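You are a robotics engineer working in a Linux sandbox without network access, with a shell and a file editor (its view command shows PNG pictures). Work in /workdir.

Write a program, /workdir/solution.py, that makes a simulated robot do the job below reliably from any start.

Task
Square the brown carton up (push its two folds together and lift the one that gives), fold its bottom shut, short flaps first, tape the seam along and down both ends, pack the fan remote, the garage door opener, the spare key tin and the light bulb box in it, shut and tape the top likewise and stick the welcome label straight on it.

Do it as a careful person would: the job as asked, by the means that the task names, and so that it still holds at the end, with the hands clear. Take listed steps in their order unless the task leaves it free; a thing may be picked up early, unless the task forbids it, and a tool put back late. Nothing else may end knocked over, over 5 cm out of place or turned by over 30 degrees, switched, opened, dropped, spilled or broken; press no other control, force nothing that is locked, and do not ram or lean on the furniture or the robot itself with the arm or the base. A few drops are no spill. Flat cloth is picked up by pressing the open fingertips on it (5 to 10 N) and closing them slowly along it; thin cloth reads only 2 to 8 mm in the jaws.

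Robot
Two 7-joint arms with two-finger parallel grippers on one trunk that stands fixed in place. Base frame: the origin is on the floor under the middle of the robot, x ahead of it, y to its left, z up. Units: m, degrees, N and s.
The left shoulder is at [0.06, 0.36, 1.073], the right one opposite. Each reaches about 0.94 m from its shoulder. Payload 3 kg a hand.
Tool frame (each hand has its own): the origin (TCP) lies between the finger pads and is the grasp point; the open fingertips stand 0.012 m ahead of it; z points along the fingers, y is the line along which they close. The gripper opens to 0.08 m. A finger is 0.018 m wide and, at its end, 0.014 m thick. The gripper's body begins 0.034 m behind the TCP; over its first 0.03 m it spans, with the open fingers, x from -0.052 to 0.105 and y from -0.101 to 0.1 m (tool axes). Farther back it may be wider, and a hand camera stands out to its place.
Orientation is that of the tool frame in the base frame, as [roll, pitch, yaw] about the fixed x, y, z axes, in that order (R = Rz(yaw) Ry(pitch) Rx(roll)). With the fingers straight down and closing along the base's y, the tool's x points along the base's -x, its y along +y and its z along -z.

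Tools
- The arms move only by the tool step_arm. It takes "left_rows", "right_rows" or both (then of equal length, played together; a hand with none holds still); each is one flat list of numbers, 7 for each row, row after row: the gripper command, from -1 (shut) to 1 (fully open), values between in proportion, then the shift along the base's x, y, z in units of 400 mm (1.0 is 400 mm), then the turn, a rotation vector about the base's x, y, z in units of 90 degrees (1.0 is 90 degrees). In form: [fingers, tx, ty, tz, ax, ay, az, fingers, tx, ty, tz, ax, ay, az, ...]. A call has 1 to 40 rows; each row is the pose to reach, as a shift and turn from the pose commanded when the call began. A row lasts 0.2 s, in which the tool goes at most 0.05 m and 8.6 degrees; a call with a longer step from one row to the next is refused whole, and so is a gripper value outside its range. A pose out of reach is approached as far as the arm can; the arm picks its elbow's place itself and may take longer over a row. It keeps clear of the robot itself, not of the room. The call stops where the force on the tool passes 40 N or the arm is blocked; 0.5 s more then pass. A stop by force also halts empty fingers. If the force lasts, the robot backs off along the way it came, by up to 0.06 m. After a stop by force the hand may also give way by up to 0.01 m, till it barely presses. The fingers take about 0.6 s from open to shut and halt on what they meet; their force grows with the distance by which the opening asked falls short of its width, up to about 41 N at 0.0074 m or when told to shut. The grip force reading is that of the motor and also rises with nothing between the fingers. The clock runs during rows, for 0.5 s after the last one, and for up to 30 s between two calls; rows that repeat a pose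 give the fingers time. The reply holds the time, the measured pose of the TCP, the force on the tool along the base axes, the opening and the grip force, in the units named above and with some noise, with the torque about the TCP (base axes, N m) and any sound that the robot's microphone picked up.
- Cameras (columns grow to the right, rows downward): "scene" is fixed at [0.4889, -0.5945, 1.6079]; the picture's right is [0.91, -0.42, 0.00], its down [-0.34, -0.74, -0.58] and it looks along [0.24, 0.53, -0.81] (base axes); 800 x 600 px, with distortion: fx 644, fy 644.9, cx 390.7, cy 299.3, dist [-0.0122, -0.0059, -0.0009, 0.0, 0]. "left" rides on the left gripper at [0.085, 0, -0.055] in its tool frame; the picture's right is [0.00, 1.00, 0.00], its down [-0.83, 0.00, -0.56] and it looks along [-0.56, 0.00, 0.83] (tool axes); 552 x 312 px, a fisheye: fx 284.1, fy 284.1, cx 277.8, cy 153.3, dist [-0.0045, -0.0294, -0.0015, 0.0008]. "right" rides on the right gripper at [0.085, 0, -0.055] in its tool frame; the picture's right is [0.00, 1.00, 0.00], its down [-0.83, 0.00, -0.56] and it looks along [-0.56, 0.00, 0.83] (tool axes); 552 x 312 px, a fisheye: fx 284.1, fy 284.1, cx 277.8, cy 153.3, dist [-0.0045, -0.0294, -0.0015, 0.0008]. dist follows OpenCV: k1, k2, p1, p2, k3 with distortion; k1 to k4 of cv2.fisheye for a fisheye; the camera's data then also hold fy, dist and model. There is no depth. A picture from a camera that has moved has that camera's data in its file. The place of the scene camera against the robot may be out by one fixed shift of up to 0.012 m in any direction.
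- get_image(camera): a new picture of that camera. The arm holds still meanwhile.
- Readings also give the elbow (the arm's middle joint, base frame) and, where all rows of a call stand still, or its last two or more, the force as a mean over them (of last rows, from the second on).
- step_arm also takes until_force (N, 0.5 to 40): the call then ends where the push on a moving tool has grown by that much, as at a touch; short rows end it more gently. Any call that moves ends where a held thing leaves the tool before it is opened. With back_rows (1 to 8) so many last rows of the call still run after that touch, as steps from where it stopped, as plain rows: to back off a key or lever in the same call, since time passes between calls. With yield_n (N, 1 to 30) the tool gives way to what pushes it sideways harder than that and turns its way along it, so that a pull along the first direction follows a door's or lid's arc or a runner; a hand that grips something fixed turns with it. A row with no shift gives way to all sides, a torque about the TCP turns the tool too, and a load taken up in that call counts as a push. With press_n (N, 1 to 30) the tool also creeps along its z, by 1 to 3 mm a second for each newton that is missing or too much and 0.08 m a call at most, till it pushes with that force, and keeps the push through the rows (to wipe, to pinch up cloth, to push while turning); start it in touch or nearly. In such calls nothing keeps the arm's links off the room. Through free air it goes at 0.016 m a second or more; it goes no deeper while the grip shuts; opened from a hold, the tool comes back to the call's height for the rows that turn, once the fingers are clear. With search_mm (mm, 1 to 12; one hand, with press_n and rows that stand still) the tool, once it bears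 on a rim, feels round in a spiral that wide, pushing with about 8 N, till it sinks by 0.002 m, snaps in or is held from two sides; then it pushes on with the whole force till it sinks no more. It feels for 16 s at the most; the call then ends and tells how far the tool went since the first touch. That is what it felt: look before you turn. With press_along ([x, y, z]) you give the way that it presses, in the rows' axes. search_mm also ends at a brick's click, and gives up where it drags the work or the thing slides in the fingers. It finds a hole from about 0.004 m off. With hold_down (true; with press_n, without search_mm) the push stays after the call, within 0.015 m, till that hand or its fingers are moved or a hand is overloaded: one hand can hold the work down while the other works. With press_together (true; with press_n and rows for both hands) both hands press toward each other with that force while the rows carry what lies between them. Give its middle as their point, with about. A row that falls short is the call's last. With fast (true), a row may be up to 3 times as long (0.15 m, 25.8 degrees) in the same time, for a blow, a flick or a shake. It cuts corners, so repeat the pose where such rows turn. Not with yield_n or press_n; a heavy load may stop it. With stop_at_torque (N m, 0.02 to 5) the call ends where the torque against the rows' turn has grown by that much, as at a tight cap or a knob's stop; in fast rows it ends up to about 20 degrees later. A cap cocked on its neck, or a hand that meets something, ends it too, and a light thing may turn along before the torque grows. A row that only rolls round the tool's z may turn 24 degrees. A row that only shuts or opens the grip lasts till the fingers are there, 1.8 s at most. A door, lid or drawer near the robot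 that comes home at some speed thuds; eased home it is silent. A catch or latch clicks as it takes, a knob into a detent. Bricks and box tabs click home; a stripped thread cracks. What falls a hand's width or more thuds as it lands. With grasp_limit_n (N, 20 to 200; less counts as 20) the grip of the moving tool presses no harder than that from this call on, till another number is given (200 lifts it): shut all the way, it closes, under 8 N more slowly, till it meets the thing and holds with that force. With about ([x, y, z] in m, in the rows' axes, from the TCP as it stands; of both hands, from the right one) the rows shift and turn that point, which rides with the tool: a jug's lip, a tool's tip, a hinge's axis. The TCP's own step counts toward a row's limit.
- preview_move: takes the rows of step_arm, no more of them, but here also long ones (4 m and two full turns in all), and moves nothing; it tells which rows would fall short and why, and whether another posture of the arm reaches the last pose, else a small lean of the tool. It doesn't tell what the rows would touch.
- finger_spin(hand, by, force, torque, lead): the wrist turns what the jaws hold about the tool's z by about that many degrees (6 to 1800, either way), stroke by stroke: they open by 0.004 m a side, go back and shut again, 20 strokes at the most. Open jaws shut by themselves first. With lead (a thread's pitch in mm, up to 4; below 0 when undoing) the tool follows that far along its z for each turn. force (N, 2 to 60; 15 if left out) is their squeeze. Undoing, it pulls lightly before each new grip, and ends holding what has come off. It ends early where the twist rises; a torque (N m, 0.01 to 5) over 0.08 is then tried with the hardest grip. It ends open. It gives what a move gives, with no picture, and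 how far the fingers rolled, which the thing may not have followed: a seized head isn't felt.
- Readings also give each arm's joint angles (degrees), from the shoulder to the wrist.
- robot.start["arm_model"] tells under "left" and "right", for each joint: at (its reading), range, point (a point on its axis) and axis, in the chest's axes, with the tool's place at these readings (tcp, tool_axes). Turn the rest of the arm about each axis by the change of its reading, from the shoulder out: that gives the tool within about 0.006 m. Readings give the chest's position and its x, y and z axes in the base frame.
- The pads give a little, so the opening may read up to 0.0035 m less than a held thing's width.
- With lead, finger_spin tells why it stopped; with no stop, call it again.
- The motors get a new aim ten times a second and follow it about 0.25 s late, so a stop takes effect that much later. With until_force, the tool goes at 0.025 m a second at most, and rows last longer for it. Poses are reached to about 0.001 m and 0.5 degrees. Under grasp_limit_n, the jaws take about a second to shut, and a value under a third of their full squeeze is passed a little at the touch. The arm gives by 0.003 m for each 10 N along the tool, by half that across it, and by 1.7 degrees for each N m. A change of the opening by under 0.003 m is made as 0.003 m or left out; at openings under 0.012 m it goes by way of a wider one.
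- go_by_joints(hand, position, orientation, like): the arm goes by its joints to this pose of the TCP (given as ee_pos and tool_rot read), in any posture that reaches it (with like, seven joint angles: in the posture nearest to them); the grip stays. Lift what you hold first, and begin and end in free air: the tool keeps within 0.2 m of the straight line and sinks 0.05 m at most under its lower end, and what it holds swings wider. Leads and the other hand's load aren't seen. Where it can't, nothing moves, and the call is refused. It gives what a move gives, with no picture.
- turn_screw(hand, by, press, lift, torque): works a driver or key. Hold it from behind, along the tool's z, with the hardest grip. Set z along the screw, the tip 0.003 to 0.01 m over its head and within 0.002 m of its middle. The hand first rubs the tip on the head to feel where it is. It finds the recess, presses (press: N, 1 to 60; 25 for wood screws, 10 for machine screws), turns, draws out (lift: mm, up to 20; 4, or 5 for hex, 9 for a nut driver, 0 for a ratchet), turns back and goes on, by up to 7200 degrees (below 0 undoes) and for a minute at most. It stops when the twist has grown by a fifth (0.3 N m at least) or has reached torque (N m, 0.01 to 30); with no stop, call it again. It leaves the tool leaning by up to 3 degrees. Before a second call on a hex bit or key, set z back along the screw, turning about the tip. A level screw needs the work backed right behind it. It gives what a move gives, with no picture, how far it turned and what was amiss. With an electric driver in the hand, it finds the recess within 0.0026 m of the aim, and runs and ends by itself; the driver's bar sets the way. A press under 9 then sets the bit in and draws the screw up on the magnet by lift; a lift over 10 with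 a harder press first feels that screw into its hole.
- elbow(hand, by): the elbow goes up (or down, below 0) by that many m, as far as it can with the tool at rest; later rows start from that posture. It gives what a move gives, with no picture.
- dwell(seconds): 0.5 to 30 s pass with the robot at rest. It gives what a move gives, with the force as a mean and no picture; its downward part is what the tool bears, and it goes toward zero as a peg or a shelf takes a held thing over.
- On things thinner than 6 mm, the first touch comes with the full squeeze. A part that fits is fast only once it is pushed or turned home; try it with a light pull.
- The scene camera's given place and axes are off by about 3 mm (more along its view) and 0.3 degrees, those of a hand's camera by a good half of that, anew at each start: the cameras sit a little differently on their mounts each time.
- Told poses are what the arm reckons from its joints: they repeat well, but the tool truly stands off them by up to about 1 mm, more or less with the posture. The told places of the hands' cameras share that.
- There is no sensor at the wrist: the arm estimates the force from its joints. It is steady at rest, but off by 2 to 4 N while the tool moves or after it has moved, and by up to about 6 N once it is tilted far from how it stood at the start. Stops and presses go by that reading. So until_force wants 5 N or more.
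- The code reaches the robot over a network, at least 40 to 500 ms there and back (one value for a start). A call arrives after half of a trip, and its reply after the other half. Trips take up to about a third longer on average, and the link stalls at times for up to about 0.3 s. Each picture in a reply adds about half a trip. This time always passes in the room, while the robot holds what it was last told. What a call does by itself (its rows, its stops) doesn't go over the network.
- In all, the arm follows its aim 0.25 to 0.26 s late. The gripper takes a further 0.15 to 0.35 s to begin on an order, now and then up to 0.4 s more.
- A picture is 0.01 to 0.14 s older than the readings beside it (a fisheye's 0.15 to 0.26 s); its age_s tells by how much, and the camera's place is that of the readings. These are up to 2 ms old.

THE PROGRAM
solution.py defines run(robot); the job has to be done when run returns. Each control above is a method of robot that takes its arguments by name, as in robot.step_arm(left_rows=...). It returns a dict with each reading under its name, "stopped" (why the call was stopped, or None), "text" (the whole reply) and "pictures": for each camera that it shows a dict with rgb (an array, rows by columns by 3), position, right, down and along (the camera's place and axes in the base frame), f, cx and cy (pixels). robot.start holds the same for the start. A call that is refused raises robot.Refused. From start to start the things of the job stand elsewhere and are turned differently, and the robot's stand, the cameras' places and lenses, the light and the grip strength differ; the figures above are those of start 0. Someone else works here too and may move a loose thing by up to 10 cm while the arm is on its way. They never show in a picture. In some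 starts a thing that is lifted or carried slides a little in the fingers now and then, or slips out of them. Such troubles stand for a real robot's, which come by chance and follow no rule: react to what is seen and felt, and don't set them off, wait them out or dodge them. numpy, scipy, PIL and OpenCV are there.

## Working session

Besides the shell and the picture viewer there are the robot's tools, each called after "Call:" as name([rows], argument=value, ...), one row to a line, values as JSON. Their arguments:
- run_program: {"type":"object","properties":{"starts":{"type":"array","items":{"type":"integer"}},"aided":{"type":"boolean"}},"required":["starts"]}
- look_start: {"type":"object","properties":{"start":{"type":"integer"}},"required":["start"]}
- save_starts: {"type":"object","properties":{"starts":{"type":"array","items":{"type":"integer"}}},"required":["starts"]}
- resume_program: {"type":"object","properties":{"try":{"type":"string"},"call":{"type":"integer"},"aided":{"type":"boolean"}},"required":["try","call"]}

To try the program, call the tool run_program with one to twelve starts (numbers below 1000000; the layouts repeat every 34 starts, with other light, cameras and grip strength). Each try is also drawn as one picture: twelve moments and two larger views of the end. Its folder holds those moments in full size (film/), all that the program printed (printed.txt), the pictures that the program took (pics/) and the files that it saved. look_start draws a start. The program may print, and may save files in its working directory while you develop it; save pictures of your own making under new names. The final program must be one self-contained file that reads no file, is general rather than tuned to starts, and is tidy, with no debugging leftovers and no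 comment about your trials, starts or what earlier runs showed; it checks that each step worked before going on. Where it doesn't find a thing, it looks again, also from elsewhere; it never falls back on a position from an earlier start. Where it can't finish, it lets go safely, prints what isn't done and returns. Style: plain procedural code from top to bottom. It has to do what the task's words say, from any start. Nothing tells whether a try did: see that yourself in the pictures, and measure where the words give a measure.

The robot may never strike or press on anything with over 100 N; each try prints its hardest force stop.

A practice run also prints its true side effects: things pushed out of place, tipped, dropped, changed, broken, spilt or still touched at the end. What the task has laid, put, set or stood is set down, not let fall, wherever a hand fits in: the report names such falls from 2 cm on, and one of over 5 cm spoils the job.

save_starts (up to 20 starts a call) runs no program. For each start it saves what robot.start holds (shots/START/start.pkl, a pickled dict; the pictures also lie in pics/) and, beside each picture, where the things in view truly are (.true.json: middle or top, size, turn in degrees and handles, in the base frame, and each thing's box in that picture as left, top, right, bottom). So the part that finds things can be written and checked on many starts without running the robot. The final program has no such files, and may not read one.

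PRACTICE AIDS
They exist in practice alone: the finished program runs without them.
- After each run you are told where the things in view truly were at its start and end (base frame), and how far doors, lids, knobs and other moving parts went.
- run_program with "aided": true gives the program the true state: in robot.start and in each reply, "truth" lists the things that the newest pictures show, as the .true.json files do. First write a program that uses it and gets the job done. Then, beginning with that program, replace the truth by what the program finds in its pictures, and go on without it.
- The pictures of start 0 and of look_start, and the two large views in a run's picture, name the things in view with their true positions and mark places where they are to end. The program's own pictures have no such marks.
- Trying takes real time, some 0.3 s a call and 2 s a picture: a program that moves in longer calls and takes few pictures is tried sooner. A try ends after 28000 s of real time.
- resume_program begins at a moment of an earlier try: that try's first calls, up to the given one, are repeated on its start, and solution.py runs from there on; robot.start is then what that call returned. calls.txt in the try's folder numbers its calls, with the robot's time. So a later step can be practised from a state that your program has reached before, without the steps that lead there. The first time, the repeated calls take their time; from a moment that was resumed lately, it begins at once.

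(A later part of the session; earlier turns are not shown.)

```bash
cd /workdir; ls w; ls runs | tail -5
```

```text
b.png
dev.py
e1.py
e_flip.py
e_long.py
e_prep.py
e_short.py
e_short2.py
geo.py
k1.py
k2.py
k3.py
kin.py
lib0.py
lib1.py
lib2.py
m0.png
m1.png
m2.png
mont.py
t.png
v.sh
039_start19
040_start19
041_start19
042_start19
043_start19
```

```bash
cd /workdir/w; for f in lib0.py lib1.py lib2.py e_short2.py e_prep.py e_flip.py; do echo "### $f"; cat $f; done
```

```text
### lib0.py
import math, time, json, pickle
import numpy as np, cv2
from scipy.spatial.transform import Rotation as Rot, Slerp
A=np.array
class S: pass
def unit(v):
    v=np.asarray(v,float); return v/np.linalg.norm(v)
def frame(z,x):
    z=unit(z); x=np.asarray(x,float); x=unit(x-z*(x@z)); return np.column_stack([x,np.cross(z,x),z])
def rot(ax,deg): return Rot.from_rotvec(unit(ax)*math.radians(deg)).as_matrix()
def Rz(d): return rot([0,0,1],d)
def Ry(d): return rot([0,1,0],d)
def Rx(d): return rot([1,0,0],d)
DOWN=frame([0,0,-1],[-1,0,0])
def init(robot):
    S.robot=robot; S.r=robot.start; S.cmd={}; S.g={}; S.n=0
    for h in('left','right'):
        S.cmd[h]=pose(h); S.g[h]=-1 if S.r[h+'_finger_force']>8 else min(1,S.r[h+'_grip_width']/0.04-1)
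def pose(h,r=None):
    r=r or S.r
    return A(r[h+'_ee_pos'],float),Rot.from_euler('xyz',r[h+'_tool_rot'],degrees=True).as_matrix()
def show(tag=''):
    r=S.r
    print(tag,'t',r['clock'],'STOP '+str(r['stopped']) if r['stopped'] else '',*[f"| {h[0]} {r[h+'_ee_pos']} {r[h+'_tool_rot']} F{r[h+'_force']} w{r[h+'_grip_width']} g{r[h+'_finger_force']}" for h in('left','right')])
def path(left=None,right=None,step=0.04,turn=8.0,hold=0,**kw):
    """each of left/right: list of (p,R,g) waypoints, same length"""
    W={h:w for h,w in(('left',left),('right',right)) if w is not None}
    n=len(next(iter(W.values())))
    seq={h:[] for h in W}; cur={h:(*S.cmd[h],S.g[h]) for h in W}
    for i in range(n):
        tg={}
        m=1
        for h in W:
            p,R,g=W[h][i]
            p=cur[h][0] if p is None else A(p,float); R=cur[h][1] if R is None else R; g=cur[h][2] if g is None else g
            tg[h]=(p,R,g)
            m=max(m,math.ceil(np.linalg.norm(p-cur[h][0])/step-1e-6),math.ceil(np.degrees(Rot.from_matrix(R@cur[h][1].T).magnitude())/turn-1e-6))
        for h in W:
            p,R,g=tg[h]; rv=Rot.from_matrix(R@cur[h][1].T).as_rotvec()
            for k in range(1,m+1):
                seq[h].append((cur[h][0]+(p-cur[h][0])*k/m,Rot.from_rotvec(rv*k/m).as_matrix()@cur[h][1],g))
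            cur[h]=tg[h]
    for h in W: seq[h]+=[seq[h][-1]]*hold
    N=len(seq[h]); i=0
    while i<N:
        j=min(N,i+40)
        for h in W:
            for k in range(i,j):
                if Rot.from_matrix(seq[h][k][1]@S.cmd[h][1].T).magnitude()>2.9: j=k;break
        args={}
        for h in W:
            rows=[]
            for p,R,g in seq[h][i:j]:
                rows+=[float(g),*((p-S.cmd[h][0])/0.4),*(Rot.from_matrix(R@S.cmd[h][1].T).as_rotvec()/(math.pi/2))]
            args[h+'_rows']=[float(v) for v in rows]
        S.r=S.robot.step_arm(**args,**kw); S.n+=1
        for h in W:
            S.g[h]=seq[h][j-1][2]
            p,R=pose(h)
            if S.r['stopped'] or any(k in kw for k in('press_n','yield_n')) or np.linalg.norm(p-seq[h][j-1][0])>0.015:
                S.cmd[h]=(p,R)
            else: S.cmd[h]=seq[h][j-1][:2]
        if S.r['stopped']:
            print('   stopped:',S.r['stopped']); return False
        i=j
    return True
def go(h,p=None,R=None,g=None,**kw): return path(**{h:[(p,R,g)]},**kw)
def joints(h,p,R,like=None):
    kw={} if like is None else dict(like=[float(v) for v in like])
    S.r=S.robot.go_by_joints(hand=h,position=[float(v) for v in p],orientation=[float(v) for v in Rot.from_matrix(R).as_euler('xyz',degrees=True)],**kw)
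    S.cmd[h]=pose(h)
def pic(c,name=None):
    S.r=S.robot.get_image(camera=c); P=S.r['pictures'][c]
    if name:
        cv2.imwrite(name+'.png',P['rgb'][...,::-1]); pickle.dump(P,open(name+'.pkl','wb'))
    return P
def truth(r=None):
    t=(r or S.r).get('truth') or []
    if isinstance(t,dict): t=t.get('things',t)
    return {x['name']:x for x in t}
def aim(h,eye,target,up):
    """tool pose that puts the camera at eye looking at target; picture's up toward up"""
    al=unit(A(target,float)-A(eye,float)); dn=-A(up,float); dn=unit(dn-al*(dn@al))
    C=np.column_stack([np.cross(dn,al),dn,al])
    Ct=np.column_stack([[0,1,0],unit([-0.827,0,-0.562]),unit([-0.562,0,0.827])])
    R=C@Ct.T
    return A(eye,float)-R@A([0.085,0,-0.055]),R
UP=A([0,0,1.0]); TZ=0.74
def snap(name,c='scene'):
    pic(c,name); T=truth(); o=[]
    for k,v in T.items():
        if k.startswith('brown carton ') and 'now' in v: o.append(''.join(w[0] for w in k.split()[2:])+'=%g'%v['now'])
    if 'brown carton' in T: v=T['brown carton']; o.append(f"C{v['centre']} y{v['yaw']} t{v['tilt']}")
    print('  [%s]'%name,' '.join(sorted(o))); return T
def brief(tag=''):
    r=S.r
    print(tag,'t%.0f'%r['clock'],*[f"|{h[0]} {np.round(r[h+'_ee_pos'],3).tolist()} F{r[h+'_force']} w{r[h+'_grip_width']}" for h in('left','right')])
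def extra():
    return [l for l in S.r['text'].split('\n') if not l.startswith(('left','right','chest','clock','stops so','taken'))]
def rb(tag='',h='right'):
    r=S.r; print(tag,'t%.0f'%r['clock'],np.round(r[h+'_ee_pos'],3).tolist(),'F',r[h+'_force'],'w',r[h+'_grip_width'],*extra())
### lib1.py
def swing_twist(R):
    z=R[:,2]; ax=np.cross(-UP,z); s=np.linalg.norm(ax)
    sw=ax/s*math.atan2(s,-z[2]) if s>1e-9 else np.zeros(3)
    M=Rot.from_rotvec(-sw).as_matrix()@R@DOWN.T
    return A([*sw,math.radians((math.degrees(math.atan2(M[1,0],M[0,0]))+255)%360-255)])
def from_swing_twist(v): return Rot.from_rotvec(v[:3]).as_matrix()@Rz(math.degrees(v[3]))@DOWN
def angle(R1,R2): return math.degrees(Rot.from_matrix(R1@R2.T).magnitude())
def blend(R1,R2):
    if angle(R1,R2)<25:
        rv=Rot.from_matrix(R2@R1.T).as_rotvec()
        return lambda t: Rot.from_rotvec(rv*t).as_matrix()@R1
    a,b=swing_twist(R1),swing_twist(R2)
    return lambda t: from_swing_twist(a+(b-a)*t)
def path(left=None,right=None,step=0.04,turn=8.0,hold=0,**kw):
    W={h:w for h,w in(('left',left),('right',right)) if w is not None}
    n=max(len(w) for w in W.values())
    seq={h:[] for h in W}; cur={h:(*S.cmd[h],S.g[h]) for h in W}
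    for i in range(n):
        tg={}; m=1
        for h in W:
            p,R,g=W[h][min(i,len(W[h])-1)]
            p=cur[h][0] if p is None else A(p,float); R=cur[h][1] if R is None else R; g=cur[h][2] if g is None else g
            b=blend(cur[h][1],R); tg[h]=(p,b,g)
            rate=max(angle(b(t),b(t+0.125)) for t in np.arange(8)/8)*8
            m=max(m,math.ceil(np.linalg.norm(p-cur[h][0])/step-1e-6),math.ceil(rate/turn-1e-6))
        for h in W:
            p,b,g=tg[h]
            seq[h]+=[(cur[h][0]+(p-cur[h][0])*k/m,b(k/m),g) for k in range(1,m+1)]
            cur[h]=seq[h][-1]
    for h in W: seq[h]+=[seq[h][-1]]*hold
    N=len(seq[h]); i=0
    while i<N:
        j=min(N,i+40)
        for h in W:
            j=next((k for k in range(i,j) if angle(seq[h][k][1],S.cmd[h][1])>165),j)
        args={h+'_rows':[float(v) for p,R,g in seq[h][i:j] for v in(g,*((p-S.cmd[h][0])/0.4),*(Rot.from_matrix(R@S.cmd[h][1].T).as_rotvec()/(math.pi/2)))] for h in W}
        S.r=S.robot.step_arm(**args,**kw); S.n+=1
        odd=[l for l in S.r['text'].split('\n') if l.strip() and not any(l.startswith(k+':') for k in S.r) and not l.startswith(('stops so','taken'))]
        if odd and 'as much as was asked' not in odd[0]: print('   !!',*[o[:260] for o in odd])
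        for h in W:
            S.g[h]=seq[h][j-1][2]
            S.cmd[h]=pose(h) if S.r['stopped'] or any(k in kw for k in('press_n','yield_n')) else seq[h][j-1][:2]
            p,R=pose(h)
            if not S.r['stopped'] and(np.linalg.norm(p-S.cmd[h][0])>0.016 or angle(R,S.cmd[h][1])>5): print('   off',h,(p-S.cmd[h][0]).round(3),round(angle(R,S.cmd[h][1])),S.r[h+'_joint angles'])
        if S.r['stopped']: return False
        i=j
    return True
def rb(tag='',h='right'):
    r=S.r; print(tag,'t%.0f'%r['clock'],np.round(r[h+'_ee_pos'],3).tolist(),'F',r[h+'_force'],'w',r[h+'_grip_width'])
def boxpose(T):
    v=T['brown carton']; e=Rz(v['yaw'])@[1,0,0]; n=-np.cross(UP,e)
    return A([*v['centre'][:2],0])-n*0.0815,e,n
ROLLER=A([-.1825,-.0335,0])
def gp(c,T,ang):
    R=frame(np.cross(T,UP),UP)@Rz(-ang); return c-R@ROLLER,R,None
def pic(c,name=None):
    S.rp=S.robot.get_image(camera=c); P=S.rp['pictures'][c]
    if name:
        cv2.imwrite(name+'.png',P['rgb'][...,::-1]); pickle.dump(P,open(name+'.pkl','wb'))
    return P
def truth(r=None):
    t=(r or S.rp).get('truth') or []
    if isinstance(t,dict): t=t.get('things',t)
    return {x['name']:x for x in t}
def roller():
    p,R=pose('right'); return (p+R@ROLLER).round(4)
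def tb(tag):
    print(tag,roller(),'F',S.r['right_force'],'M',S.r['right_moment'],'LF',S.r['left_force'])
def sync(h): S.cmd[h]=pose(h)
def lean(d,a): return -UP*math.cos(math.radians(a))+A(d)*math.sin(math.radians(a))
### lib2.py
def path(left=None,right=None,step=0.04,turn=8.0,hold=0,keep=(),**kw):
    W={h:w for h,w in(('left',left),('right',right)) if w is not None}
    n=max(len(w) for w in W.values())
    seq={h:[] for h in W}; cur={h:(*S.cmd[h],S.g[h]) for h in W}
    for i in range(n):
        tg={}; m=1
        for h in W:
            p,R,g=W[h][min(i,len(W[h])-1)]
            p=cur[h][0] if p is None else A(p,float); R=cur[h][1] if R is None else R; g=cur[h][2] if g is None else g
            rv=Rot.from_matrix(R@cur[h][1].T).as_rotvec(); tg[h]=(p,rv,g)
            m=max(m,math.ceil(np.linalg.norm(p-cur[h][0])/step-1e-6),math.ceil(math.degrees(np.linalg.norm(rv))/turn-1e-6))
        for h in W:
            p,rv,g=tg[h]
            seq[h]+=[(cur[h][0]+(p-cur[h][0])*k/m,Rot.from_rotvec(rv*k/m).as_matrix()@cur[h][1],g) for k in range(1,m+1)]
            cur[h]=seq[h][-1]
    for h in W: seq[h]+=[seq[h][-1]]*hold
    N=len(seq[h]); i=0
    while i<N:
        j=min(N,i+40)
        for h in W:
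            j=next((k for k in range(i,j) if angle(seq[h][k][1],S.cmd[h][1])>165),j)
        args={h+'_rows':[float(v) for p,R,g in seq[h][i:j] for v in(g,*((p-S.cmd[h][0])/0.4),*(Rot.from_matrix(R@S.cmd[h][1].T).as_rotvec()/(math.pi/2)))] for h in W}
        S.r=S.robot.step_arm(**args,**kw); S.n+=1
        odd=[l for l in S.r['text'].split('\n') if l.strip() and not any(l.startswith(k+':') for k in S.r) and not l.startswith(('stops so','taken'))]
        if odd and 'as much as was asked' not in odd[0]: print('   !!',*[o[:260] for o in odd])
        ok=not S.r['stopped']
        for h in W:
            S.g[h]=seq[h][j-1][2]
            p,R=pose(h)
            S.cmd[h]=(p,R) if S.r['stopped'] or any(k in kw for k in('press_n','yield_n')) else seq[h][j-1][:2]
            if np.linalg.norm(p-S.cmd[h][0])>0.02 or angle(R,S.cmd[h][1])>6:
                print('   off',h,(p-S.cmd[h][0]).round(3),round(angle(R,S.cmd[h][1])),S.r[h+'_joint angles'],[l for l in S.r['text'].split('\n') if l.startswith(('taken','stops'))]); S.cmd[h]=(p,R); ok=False
        if not ok: return False
        i=j
    return True
### e_short2.py
def flap_pose(H,s,n,f,r,th=55,ph=25,across=-0.01):
    t,p,fr=math.radians(th),math.radians(ph),math.radians(f)
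    z=math.cos(t)*s-math.sin(t)*UP; yu=math.sin(t)*s+math.cos(t)*UP
    R=frame(z,math.cos(p)*n-math.sin(p)*yu)
    d=math.sin(fr)*s+math.cos(fr)*UP; nf=-math.cos(fr)*s+math.sin(fr)*UP
    reach=0.009*abs(R[:,0]@nf)+0.014*abs(R[:,1]@nf)
    tip=H+r*d+nf*(0.002+reach)+n*across
    return tip-0.012*z,R,-1
def boxpose(T):
    v=T['brown carton']; e=Rz(v['yaw'])@[1,0,0]; n=-np.cross(UP,e)
    return A([*v['centre'][:2],0])-n*0.0815,e,n
def run(robot):
    init(robot)
    C=A([0.601,-0.1945,0]); e=Rz(-85)@[1,0,0]; n=-np.cross(UP,e)
    sd={'left':e,'right':-e}
    def fp(h,f,r=0.035,th=45,ph=27,up=0):
        s=sd[h]; p,R,g=flap_pose(C-s*0.112+UP*0.918,s,n,f,r,th,ph); return p+UP*up,R,g
    path(**{h:[fp(h,55,up=0.03),fp(h,55)] for h in sd})
    F=[70,85,100,115]
    path(**{h:[fp(h,f) for f in F] for h in sd},step=0.008)
    th=lambda f: np.interp(f,[115,170],[45,82])
    for h in sd:
        path(**{h:[fp(h,f,th=th(f)) for f in np.linspace(115,162,8)]},step=0.005,turn=5); robot.dwell(seconds=5); snap('a'+h,h)
        path(**{h:[fp(h,f,th=th(f)) for f in np.linspace(162,115,6)]},step=0.01)
    path(**{h:[fp(h,100),fp(h,85),fp(h,85,up=0.13)] for h in sd},step=0.02)
    C,e,n=boxpose(snap('end','right'))
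    R=frame(-UP,n)
    path(left=[([0.5,0.15,1.12],DOWN,None)],right=[(S.cmd['right'][0]+[0,0,0.03],None,0.0)])
    for s,nm in((-n,'n'),(n,'f')):
        H=C-s*0.0815+UP*0.922
        go('right',H+UP*0.13,R,0.0); go('right',H+UP*0.105)
        def P(f,i=0.002):
            fr=math.radians(f); return H+(0.082-i)*(math.sin(fr)*s+math.cos(fr)*UP)+UP*(0.012+0.00175*math.sin(fr))-s*0.003*math.sin(fr),R,None
        go('right',*P(0),step=0.005,hold=1); rb(0)
        for a,b in((0,20),(20,50),(50,88)):
            if not path(right=[P(f) for f in np.linspace(a,b,8)[1:]],hold=1): return
            rb(b); snap(f'{nm}{b}','right')
        robot.dwell(seconds=3)
        path(right=[P(f,-0.002) for f in(70,55,40)]+[(H+s*0.05+UP*0.13,None,None)],step=0.02); C,e,n=boxpose(snap(f'{nm}r','right'))
    go('right',[0.5,-0.42,1.12],DOWN)
    R=frame(-UP*math.cos(0.5)+e*math.sin(0.5),e)
    T=C-e*0.02+UP*0.924
    go('left',T+UP*0.12-R[:,2]*0.012,R,1.0); snap('l0','left')
    go('left',T+UP*0.02-R[:,2]*0.012,step=0.015); rb('l',"left")
    go('left',T+UP*0.002-R[:,2]*0.012,step=0.005,hold=2); rb('l',"left"); snap('l1','left'); snap('s1')
### e_prep.py
def run(robot):
    init(robot)
    C,e,n=A([0.6135,-0.20,0]),A([1.,0,0]),A([0,-1.,0])
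    G=A([0.691,-0.54,0.769]); Q=Rz(-2); gr=G+Q@[-0.04,-0.0175,0]
    R0=frame(e,UP)
    path(right=[(gr+UP*0.3,Q@DOWN,0.5),(gr+UP*0.06,None,None)])
    go('right',gr,step=0.02); go('right',g=-1); go('right',gr+UP*0.1); rb('gun')
    joints('left',C-e*0.2+UP*1.03+A([0,0.06,0]),R0,[60,35,10,110,-112,85,-45]); print(S.r['left_joint angles'],S.r['left_elbow'])
    for s,nm in((-n,'n'),(n,'f')):
        H=C-s*0.0815+UP*0.922-e*0.097
        def P(f,out=0,g=None):
            Q=rot(np.cross(UP,s),f); return H+Q@UP*0.070-e*out,Q@R0,g
        path(left=[P(0,0.05,0.0),P(0)],step=0.025); go('left',g=-1); rb(0,'left')
        path(left=[P(f) for f in np.linspace(0,72,11)[1:]],hold=1); rb(72,'left')
        robot.dwell(seconds=4)
        path(left=[P(f) for f in(64,56,48,40)]); go('left',g=-0.5); path(left=[P(40,0.05)]); snap(f'{nm}r','left')
    R=frame(-UP*math.cos(0.5)+e*math.sin(0.5),e)
    T=C-e*0.01+UP*0.924
    path(left=[(C-e*0.15+UP*1.06,R,1.0),(T+UP*0.1-R[:,2]*0.012,R,1.0)]); snap('l0','left')
    go('left',T+UP*0.012-R[:,2]*0.012,step=0.015); go('left',g=-0.3); rb('l',"left")
    go('left',T-UP*0.002-R[:,2]*0.012,step=0.005,hold=2); rb('l',"left"); snap('l1','left'); snap('s1')
    go('right',[0.62,-0.52,1.1]); joints('right',*gp(C+e*0.03+UP*0.93+n*0.19,-e,0)[:2],[-10,35,10,90,80,90,60]); path(right=[gp(C+e*0.15+UP*0.90+n*0.06,-e,-5),gp(C+e*0.15+UP*0.874,-e,-10)]); rb('pre');print(S.r['right_joint angles']); snap('s2')
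### e_flip.py
def roll(P,half,m,r0,z1,x1):
    def ps(h,r,p,out):
        s=1 if h=='left' else -1
        R=rot(m,r)@frame(-s*m,UP)@Ry(-10)
        return p+s*m*(half+out+0.0015)-R[:,2]*0.012,R,0.0
    H=('left','right')
    path(**{h:[ps(h,r0,P+UP*0.1,0.05),ps(h,r0,P,0.03)] for h in H}); brief('pre'); print(S.r['left_joint angles'],S.r['right_joint angles'])
    path(**{h:[ps(h,r0,P,-0.005)] for h in H},step=0.006,hold=1); brief('sq')
    Q=A([x1,P[1],z1]); hi=0.955
    path(**{h:[ps(h,r0,A([P[0],P[1],hi]),-0.005),ps(h,r0+90,A([x1,P[1],hi]),-0.005),ps(h,r0+90,Q+UP*0.008,-0.005)] for h in H},step=0.02,turn=6); brief('rolled'); snap('r%d'%r0,'left')
    path(**{h:[ps(h,r0+90,Q,-0.005)] for h in H},step=0.004,hold=1); brief('down')
    path(**{h:[ps(h,r0+90,Q,0.03),ps(h,r0+90,Q+UP*0.06,0.05)] for h in H},step=0.015); print(S.r['left_joint angles'],S.r['right_joint angles'])
def run(robot):
    init(robot)
    C=A([0.6206,-0.1965,0]); e=Rz(1)@[1,0,0]; m=np.cross(UP,e)
    roll(C-e*0.04+UP*0.894,0.08325,m,-45,0.894,0.66); T=snap('b','left'); print(T.get('brown carton'))
    roll(A([0.66-0.055,C[1],0.894]),0.08325,m,-90,0.825,0.64); T=snap('d','left'); print(T.get('brown carton'),T.get('brown carton inside'))
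    for k,v in T.items():
        if 'top flap' in k or 'wall' in k: print(k,v['centre'],v['pivot'])
```

```bash
cd /workdir/w; for f in geo.py kin.py dev.py k3.py v.sh; do echo "### $f"; cat $f; done; echo; echo "### 037"; sed -n '/^def run/,$p' ../runs/037_start19/solution.py; echo "### 038"; sed -n '/^def run/,$p' ../runs/038_start19/solution.py
```

```text
### geo.py
def project(P,X):
    X=np.asarray(X,float); d=X-P['position']
    x,y,z=d@P['right'],d@P['down'],d@P['along']
    k=P['dist']
    if P['model']=='fisheye':
        r=np.hypot(x,y); t=np.arctan2(r,z); t2=t*t
        s=t*(1+t2*(k[0]+t2*(k[1]+t2*(k[2]+t2*k[3]))))/np.maximum(r,1e-9)
        u,v=x*s,y*s; bad=t>1.15
    else:
        zz=np.maximum(z,1e-6); a,b=x/zz,y/zz; r2=a*a+b*b; bad=(z<0.01)|(r2>1.2)
        r2=np.minimum(r2,1.2); s=1+r2*(k[0]+r2*(k[1]+r2*k[4]))
        u=a*s+2*k[2]*a*b+k[3]*(r2+2*a*a); v=b*s+k[2]*(r2+2*b*b)+2*k[3]*a*b
    uv=np.stack([P['cx']+P['f']*u,P['cy']+P['fy']*v],-1)
    return np.where(np.asarray(bad)[...,None],-1000.0,uv)
def rays(P,uv):
    uv=np.asarray(uv,float); u=(uv[...,0]-P['cx'])/P['f']; v=(uv[...,1]-P['cy'])/P['fy']; k=P['dist']
    if P['model']=='fisheye':
        r=np.maximum(np.hypot(u,v),1e-9); t=r.copy()
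        for _ in range(12):
            t2=t*t; t=r/(1+t2*(k[0]+t2*(k[1]+t2*(k[2]+t2*k[3]))))
        x,y,z=u/r*np.sin(t),v/r*np.sin(t),np.cos(t)
    else:
        x,y=u,v
        for _ in range(8):
            r2=x*x+y*y; s=1+r2*(k[0]+r2*(k[1]+r2*k[4]))
            x,y=(u-2*k[2]*x*y-k[3]*(r2+2*x*x))/s,(v-k[2]*(r2+2*y*y)-2*k[3]*x*y)/s
        z=np.ones_like(x)
    d=x[...,None]*P['right']+y[...,None]*P['down']+z[...,None]*P['along']
    return d/np.linalg.norm(d,axis=-1,keepdims=True)
def onplane(P,uv,z):
    d=rays(P,uv); return P['position']+d*((z-P['position'][2])/d[...,2])[...,None]
def warp(P,o,ex,ey,w,h,res):
    i,j=np.meshgrid(np.arange(w),np.arange(h))
    X=np.asarray(o,float)+res*(i[...,None]*np.asarray(ex,float)+j[...,None]*np.asarray(ey,float))
    uv=project(P,X).astype(np.float32)
    return cv2.remap(P['rgb'],uv[...,0],uv[...,1],cv2.INTER_LINEAR)
### kin.py
def rodr(a,t):
    c,s=math.cos(t),math.sin(t); x,y,z=a; C=1-c
    return A([[c+x*x*C,x*y*C-z*s,x*z*C+y*s],[y*x*C+z*s,c+y*y*C,y*z*C-x*s],[z*x*C-y*s,z*y*C+x*s,c+z*z*C]])
class Arm:
    def __init__(s,st,h):
        m=st['arm_model'][h]; c=A(st['chest position']); s.h=h
        s.q0=np.radians(m['at']); s.lo,s.hi=np.radians(m['range']).T
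        s.pt=A(m['point'])+c; s.ax=A([unit(a) for a in m['axis']]); s.tcp=A(m['tcp'])+c; s.R=A(m['tool_axes']).T
    def fk(s,q):
        R=np.eye(3); t=np.zeros(3); P=[];X=[]
        for i in range(7):
            P.append(R@s.pt[i]+t); X.append(R@s.ax[i])
            Ri=rodr(s.ax[i],q[i]-s.q0[i]); t=t+R@(s.pt[i]-Ri@s.pt[i]); R=R@Ri
        return R@s.tcp+t,R@s.R,A(P),A(X)
    def ik(s,p,R,q,it=60,margin=0.03):
        q=q.copy()
        for _ in range(it):
            p1,R1,P,X=s.fk(q)
            e=np.r_[p-p1,0.25*Rot.from_matrix(R@R1.T).as_rotvec()]
            n=np.linalg.norm(e)
            if n<3e-4: break
            J=np.vstack([np.cross(X,p1-P).T,0.25*X.T]); w=np.ones(7)
            for _ in range(3):
                Jw=J*w; dq=Jw.T@np.linalg.solve(Jw@Jw.T+4e-4*np.eye(6),e*min(1,0.1/n))
                bad=((q<=s.lo+margin+1e-6)&(dq<0))|((q>=s.hi-margin-1e-6)&(dq>0))
                if not bad.any(): break
                w[bad]=0
            q=np.clip(q+dq*min(1,0.3/max(1e-9,abs(dq).max())),s.lo+margin,s.hi-margin)
        return q,n
### dev.py
import os,sys; sys.path.insert(0,"/workdir/w")
for f in('lib0','geo','kin'):
    p=f'/workdir/w/{f}.py'
    if os.path.exists(p): exec(open(p).read())
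from mont import mont
def start(s): return pickle.load(open(f'/workdir/shots/{s}/start.pkl','rb'))
def tru(s):
    T={}
    for c in ['scene','left','right']:
        for t in json.load(open(f'/workdir/shots/{s}/pics/000_{c}.true.json'))['things']: T[t['name']]=t
    return T
def load(f):
    if f.endswith('.pkl'): return pickle.load(open(f,'rb'))
    P={k:(A(v) if isinstance(v,list) else v) for k,v in json.load(open(f[:-4]+'.json')).items()}
    P['rgb']=cv2.imread(f[:-4]+'.png')[...,::-1].copy(); return P
np.set_printoptions(precision=4,suppress=True,linewidth=160)
def margins(arm,L,n=12,seed=0):
    rng=np.random.default_rng(seed); best=None
    for k in range(n):
        q=rng.uniform(arm.lo,arm.hi)*.7+.15*(arm.lo+arm.hi) if k else arm.q0
        Q=[];ok=True
        for p,R,*_ in L:
            q,e=arm.ik(A(p,float),R,q,it=80); Q.append(q); ok&=e<2e-3
            if not ok: break
        if ok:
            Q=A(Q); m=np.degrees(np.minimum(Q-arm.lo,arm.hi-Q).min())
            if k==0: print('   from home',round(m),np.degrees(Q[0]).round(),np.degrees(Q[-1]).round())
            if best is None or m>best[0]: best=(m,Q)
    print('   best     ',None if best is None else f"{round(best[0])} {np.degrees(best[1][0]).round()} {np.degrees(best[1][-1]).round()}")

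def flat(s):
    """true centre and yaw of the flat carton"""
    T=tru(s)
    if 'brown carton' in T:
        v=T['brown carton']; return dict(centre=A(v['centre'])+Rz(v['yaw'])@[.08,0,0],yaw=v['yaw'])
    v=T['brown carton back wall']; a=-A(v['axis']); yaw=math.degrees(math.atan2(a[1],a[0]))-90
    return dict(centre=A(v['centre'])-Rz(yaw)@[.08,0,0],yaw=yaw)
### k3.py
exec(open('/workdir/w/dev.py').read())
st=start(19); L=Arm(st,'left'); Rr=Arm(st,'right')
lean=lambda d,a:-UP*math.cos(math.radians(a))+A(d)*math.sin(math.radians(a))
e=A([1.,0,0]); m=A([0,1.,0]); ROLLER=A([-.1825,-.0335,0])
def gp(c,T,ang):
    R=frame(np.cross(T,UP),UP)@Rz(-ang); return c-R@ROLLER,R
def tr(nm,arm,L,q):
    q=np.radians(q); Q=[];E=0
    for p,R,*_ in L:
        q,er=arm.ik(A(p,float),R,q,it=150); Q.append(q); E=max(E,er)
    Q=np.degrees(Q); print(f'{nm:22s} err {E*1000:4.0f}',Q[0].round(),Q[-1].round(),'q4',Q[:,3].min().round(),Q[:,3].max().round())
for X,Y in((0.62,-0.24),):
  for rim in(0.922,0.843):
    C=A([X,Y,0]); top=rim+.002; print(X,Y,rim)
    for s,nm in((-m,'left flap'),(m,'right flap')):
        H=C-s*0.0815+UP*rim-e*0.097
        P=[(H+rot(np.cross(UP,s),f)@UP*0.07,rot(np.cross(UP,s),f)@frame(e,UP)) for f in(0,36,72)]
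        tr('L '+nm,L,P,[60,35,10,110,-112,85,-45]); tr('R '+nm,Rr,P,[30,-20,-30,160,0,160,0])
    tr('L hold',L,[(C-e*0.05+UP*(top+z),frame(lean(e,45),e)) for z in(.1,0.01)],[60,35,10,90,-60,60,-120])
    for dx,dy,a in((.03,.055,25),(.03,.055,35),(0,.055,30)): tr('L side',L,[(C+e*dx+m*dy+UP*(top+z),frame(lean(-m,a),m)) for z in(.06,0.01)],[40,40,10,80,20,50,-60])
    for a0 in(-10,0,5):
        tr('gun far %d'%a0,Rr,[gp(C+e*.15+UP*(top-.05),-e,a0),gp(C+e*.127+UP*(top-.05),-e,a0),gp(C+e*.127+UP*(top+.01),-e,a0)],[-10,35,10,90,80,90,60])
    tr('gun near',Rr,[gp(C+UP*(top+.01),-e,20),gp(C-e*.12+UP*(top+.01),-e,45),gp(C-e*.13+UP*(top-.055),-e,60),gp(C-e*.16+UP*(top-.055),-e,35)],[-10,35,10,90,80,90,60])
for X,Y in((.6,-.2),(.6,-.22),(.62,-.2),(.59,-.18)):
    tr('pack %g %g'%(X,Y),L,[(A([X,Y-.029,z]),frame(-UP,m)) for z in(.98,.8)],[43.8, 61.0, 7.1, 46.8, -6.3, 72.4, -39.8])
### v.sh
#!/bin/bash
# v.sh cols width names...  -> montage of pictures of the newest run
cd /workdir; d=$(ls -d runs/* | tail -1); echo $d; tail -1 $d/calls.txt; c=$1; w=$2; shift 2; rm -f w/t.png
f=(); for n in "$@"; do [ -f $d/$n.png ] && f+=($d/$n.png); done
python w/mont.py w/t.png $c $w "${f[@]}"

### 037
def run(robot):
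    init(robot); top=0.924; e=A([1.,0,0]); C=A([0.569,-0.198,0]); m=A([0,1.,0])
    R=frame(lean(-m,25),m); T=C+e*0.03+m*0.055+UP*(top+0.008)-R[:,2]*0.012
    path(left=[(T+A([0,0.1,0.08]),R,0.0),(T+UP*0.012,None,None)]); rb('l','left')
    go('left',T,press_n=22,press_along=[0,0,-1],hold_down=True,hold=8); rb('l','left')
    go('right',S.cmd['right'][0]+UP*0.004,hold=2); tb('lift'); sync('right')
    d=e*0.05
    path(left=[(S.cmd['left'][0]+d,None,None)],right=[(S.cmd['right'][0]+d,None,None)],step=0.004,hold=1); tb('shift'); rb('l','left')
    go('left',S.cmd['left'][0]-e*0.001,press_n=25,press_along=[0,0,-1],hold_down=True,hold=8); rb('l','left')
    C,e,n=boxpose(snap('s','left')); print(C,e)
    E=C-e*0.11375+UP*top; sync('right')
    go('right',press_n=8,press_along=[0,0,-1],hold=6); tb('touch')
    z=roller()[2]-top
    go('right',*gp(E+e*0.008+UP*z,-e,45),step=0.005,turn=4,hold=1,press_n=8,press_along=[0,0,-1]); tb('pre')
    K=E-UP*0.003
    path(right=[gp(K+0.0155*(UP*math.cos(f)-e*math.sin(f)),-e,45+f*9) for f in np.radians([10,30,50,70,90])]+[gp(K-e*0.0155-UP*0.01,-e,60)],step=0.005,turn=4,hold=1); tb('round'); sync('right')
    go('right',press_n=6,press_along=[1,0,0],hold=8); tb('wall')
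    x=(roller()-E)@e
    go('right',*gp(E+e*x-UP*0.055,-e,60),step=0.004,turn=4,hold=2,press_n=6,press_along=[1,0,0]); tb('down'); snap('a','left')
    go('right',S.cmd['right'][0]-e*0.012,step=0.004); tb('away'); 
    go('left',S.cmd['left'][0]+A([0,0.05,0.08]))
    p,R=aim('left',[0.43,-0.07,0.93],[0.5,-0.2,0.88],-UP)
    path(left=[(p+A([0,0.02,0.06]),R,None),(p,R,None)]); snap('d','left')
### 038
def run(robot):
    init(robot); top=0.924; e=Rz(1)@[1,0,0]; C=A([0.6176,-0.1985,0])
    c=roller()+e*0.001
    for a in(50,44,38,33,28):
        go('right',*gp(c,-e,a),step=0.005,turn=4,hold=1); tb(a); print(extra())
    go('right',S.cmd['right'][0]-e*0.04,step=0.005); tb('away'); print(extra()) 
    go('left',S.cmd['left'][0]+A([0,0.0,0.03]))
    p,R=aim('left',[0.41,-0.02,0.94],[0.5,-0.2,0.88],-UP)
    path(left=[([0.6,-0.02,1.05],None,None),(p+A([0,0.02,0.06]),R,None),(p,R,None)]); snap('d','left')
```

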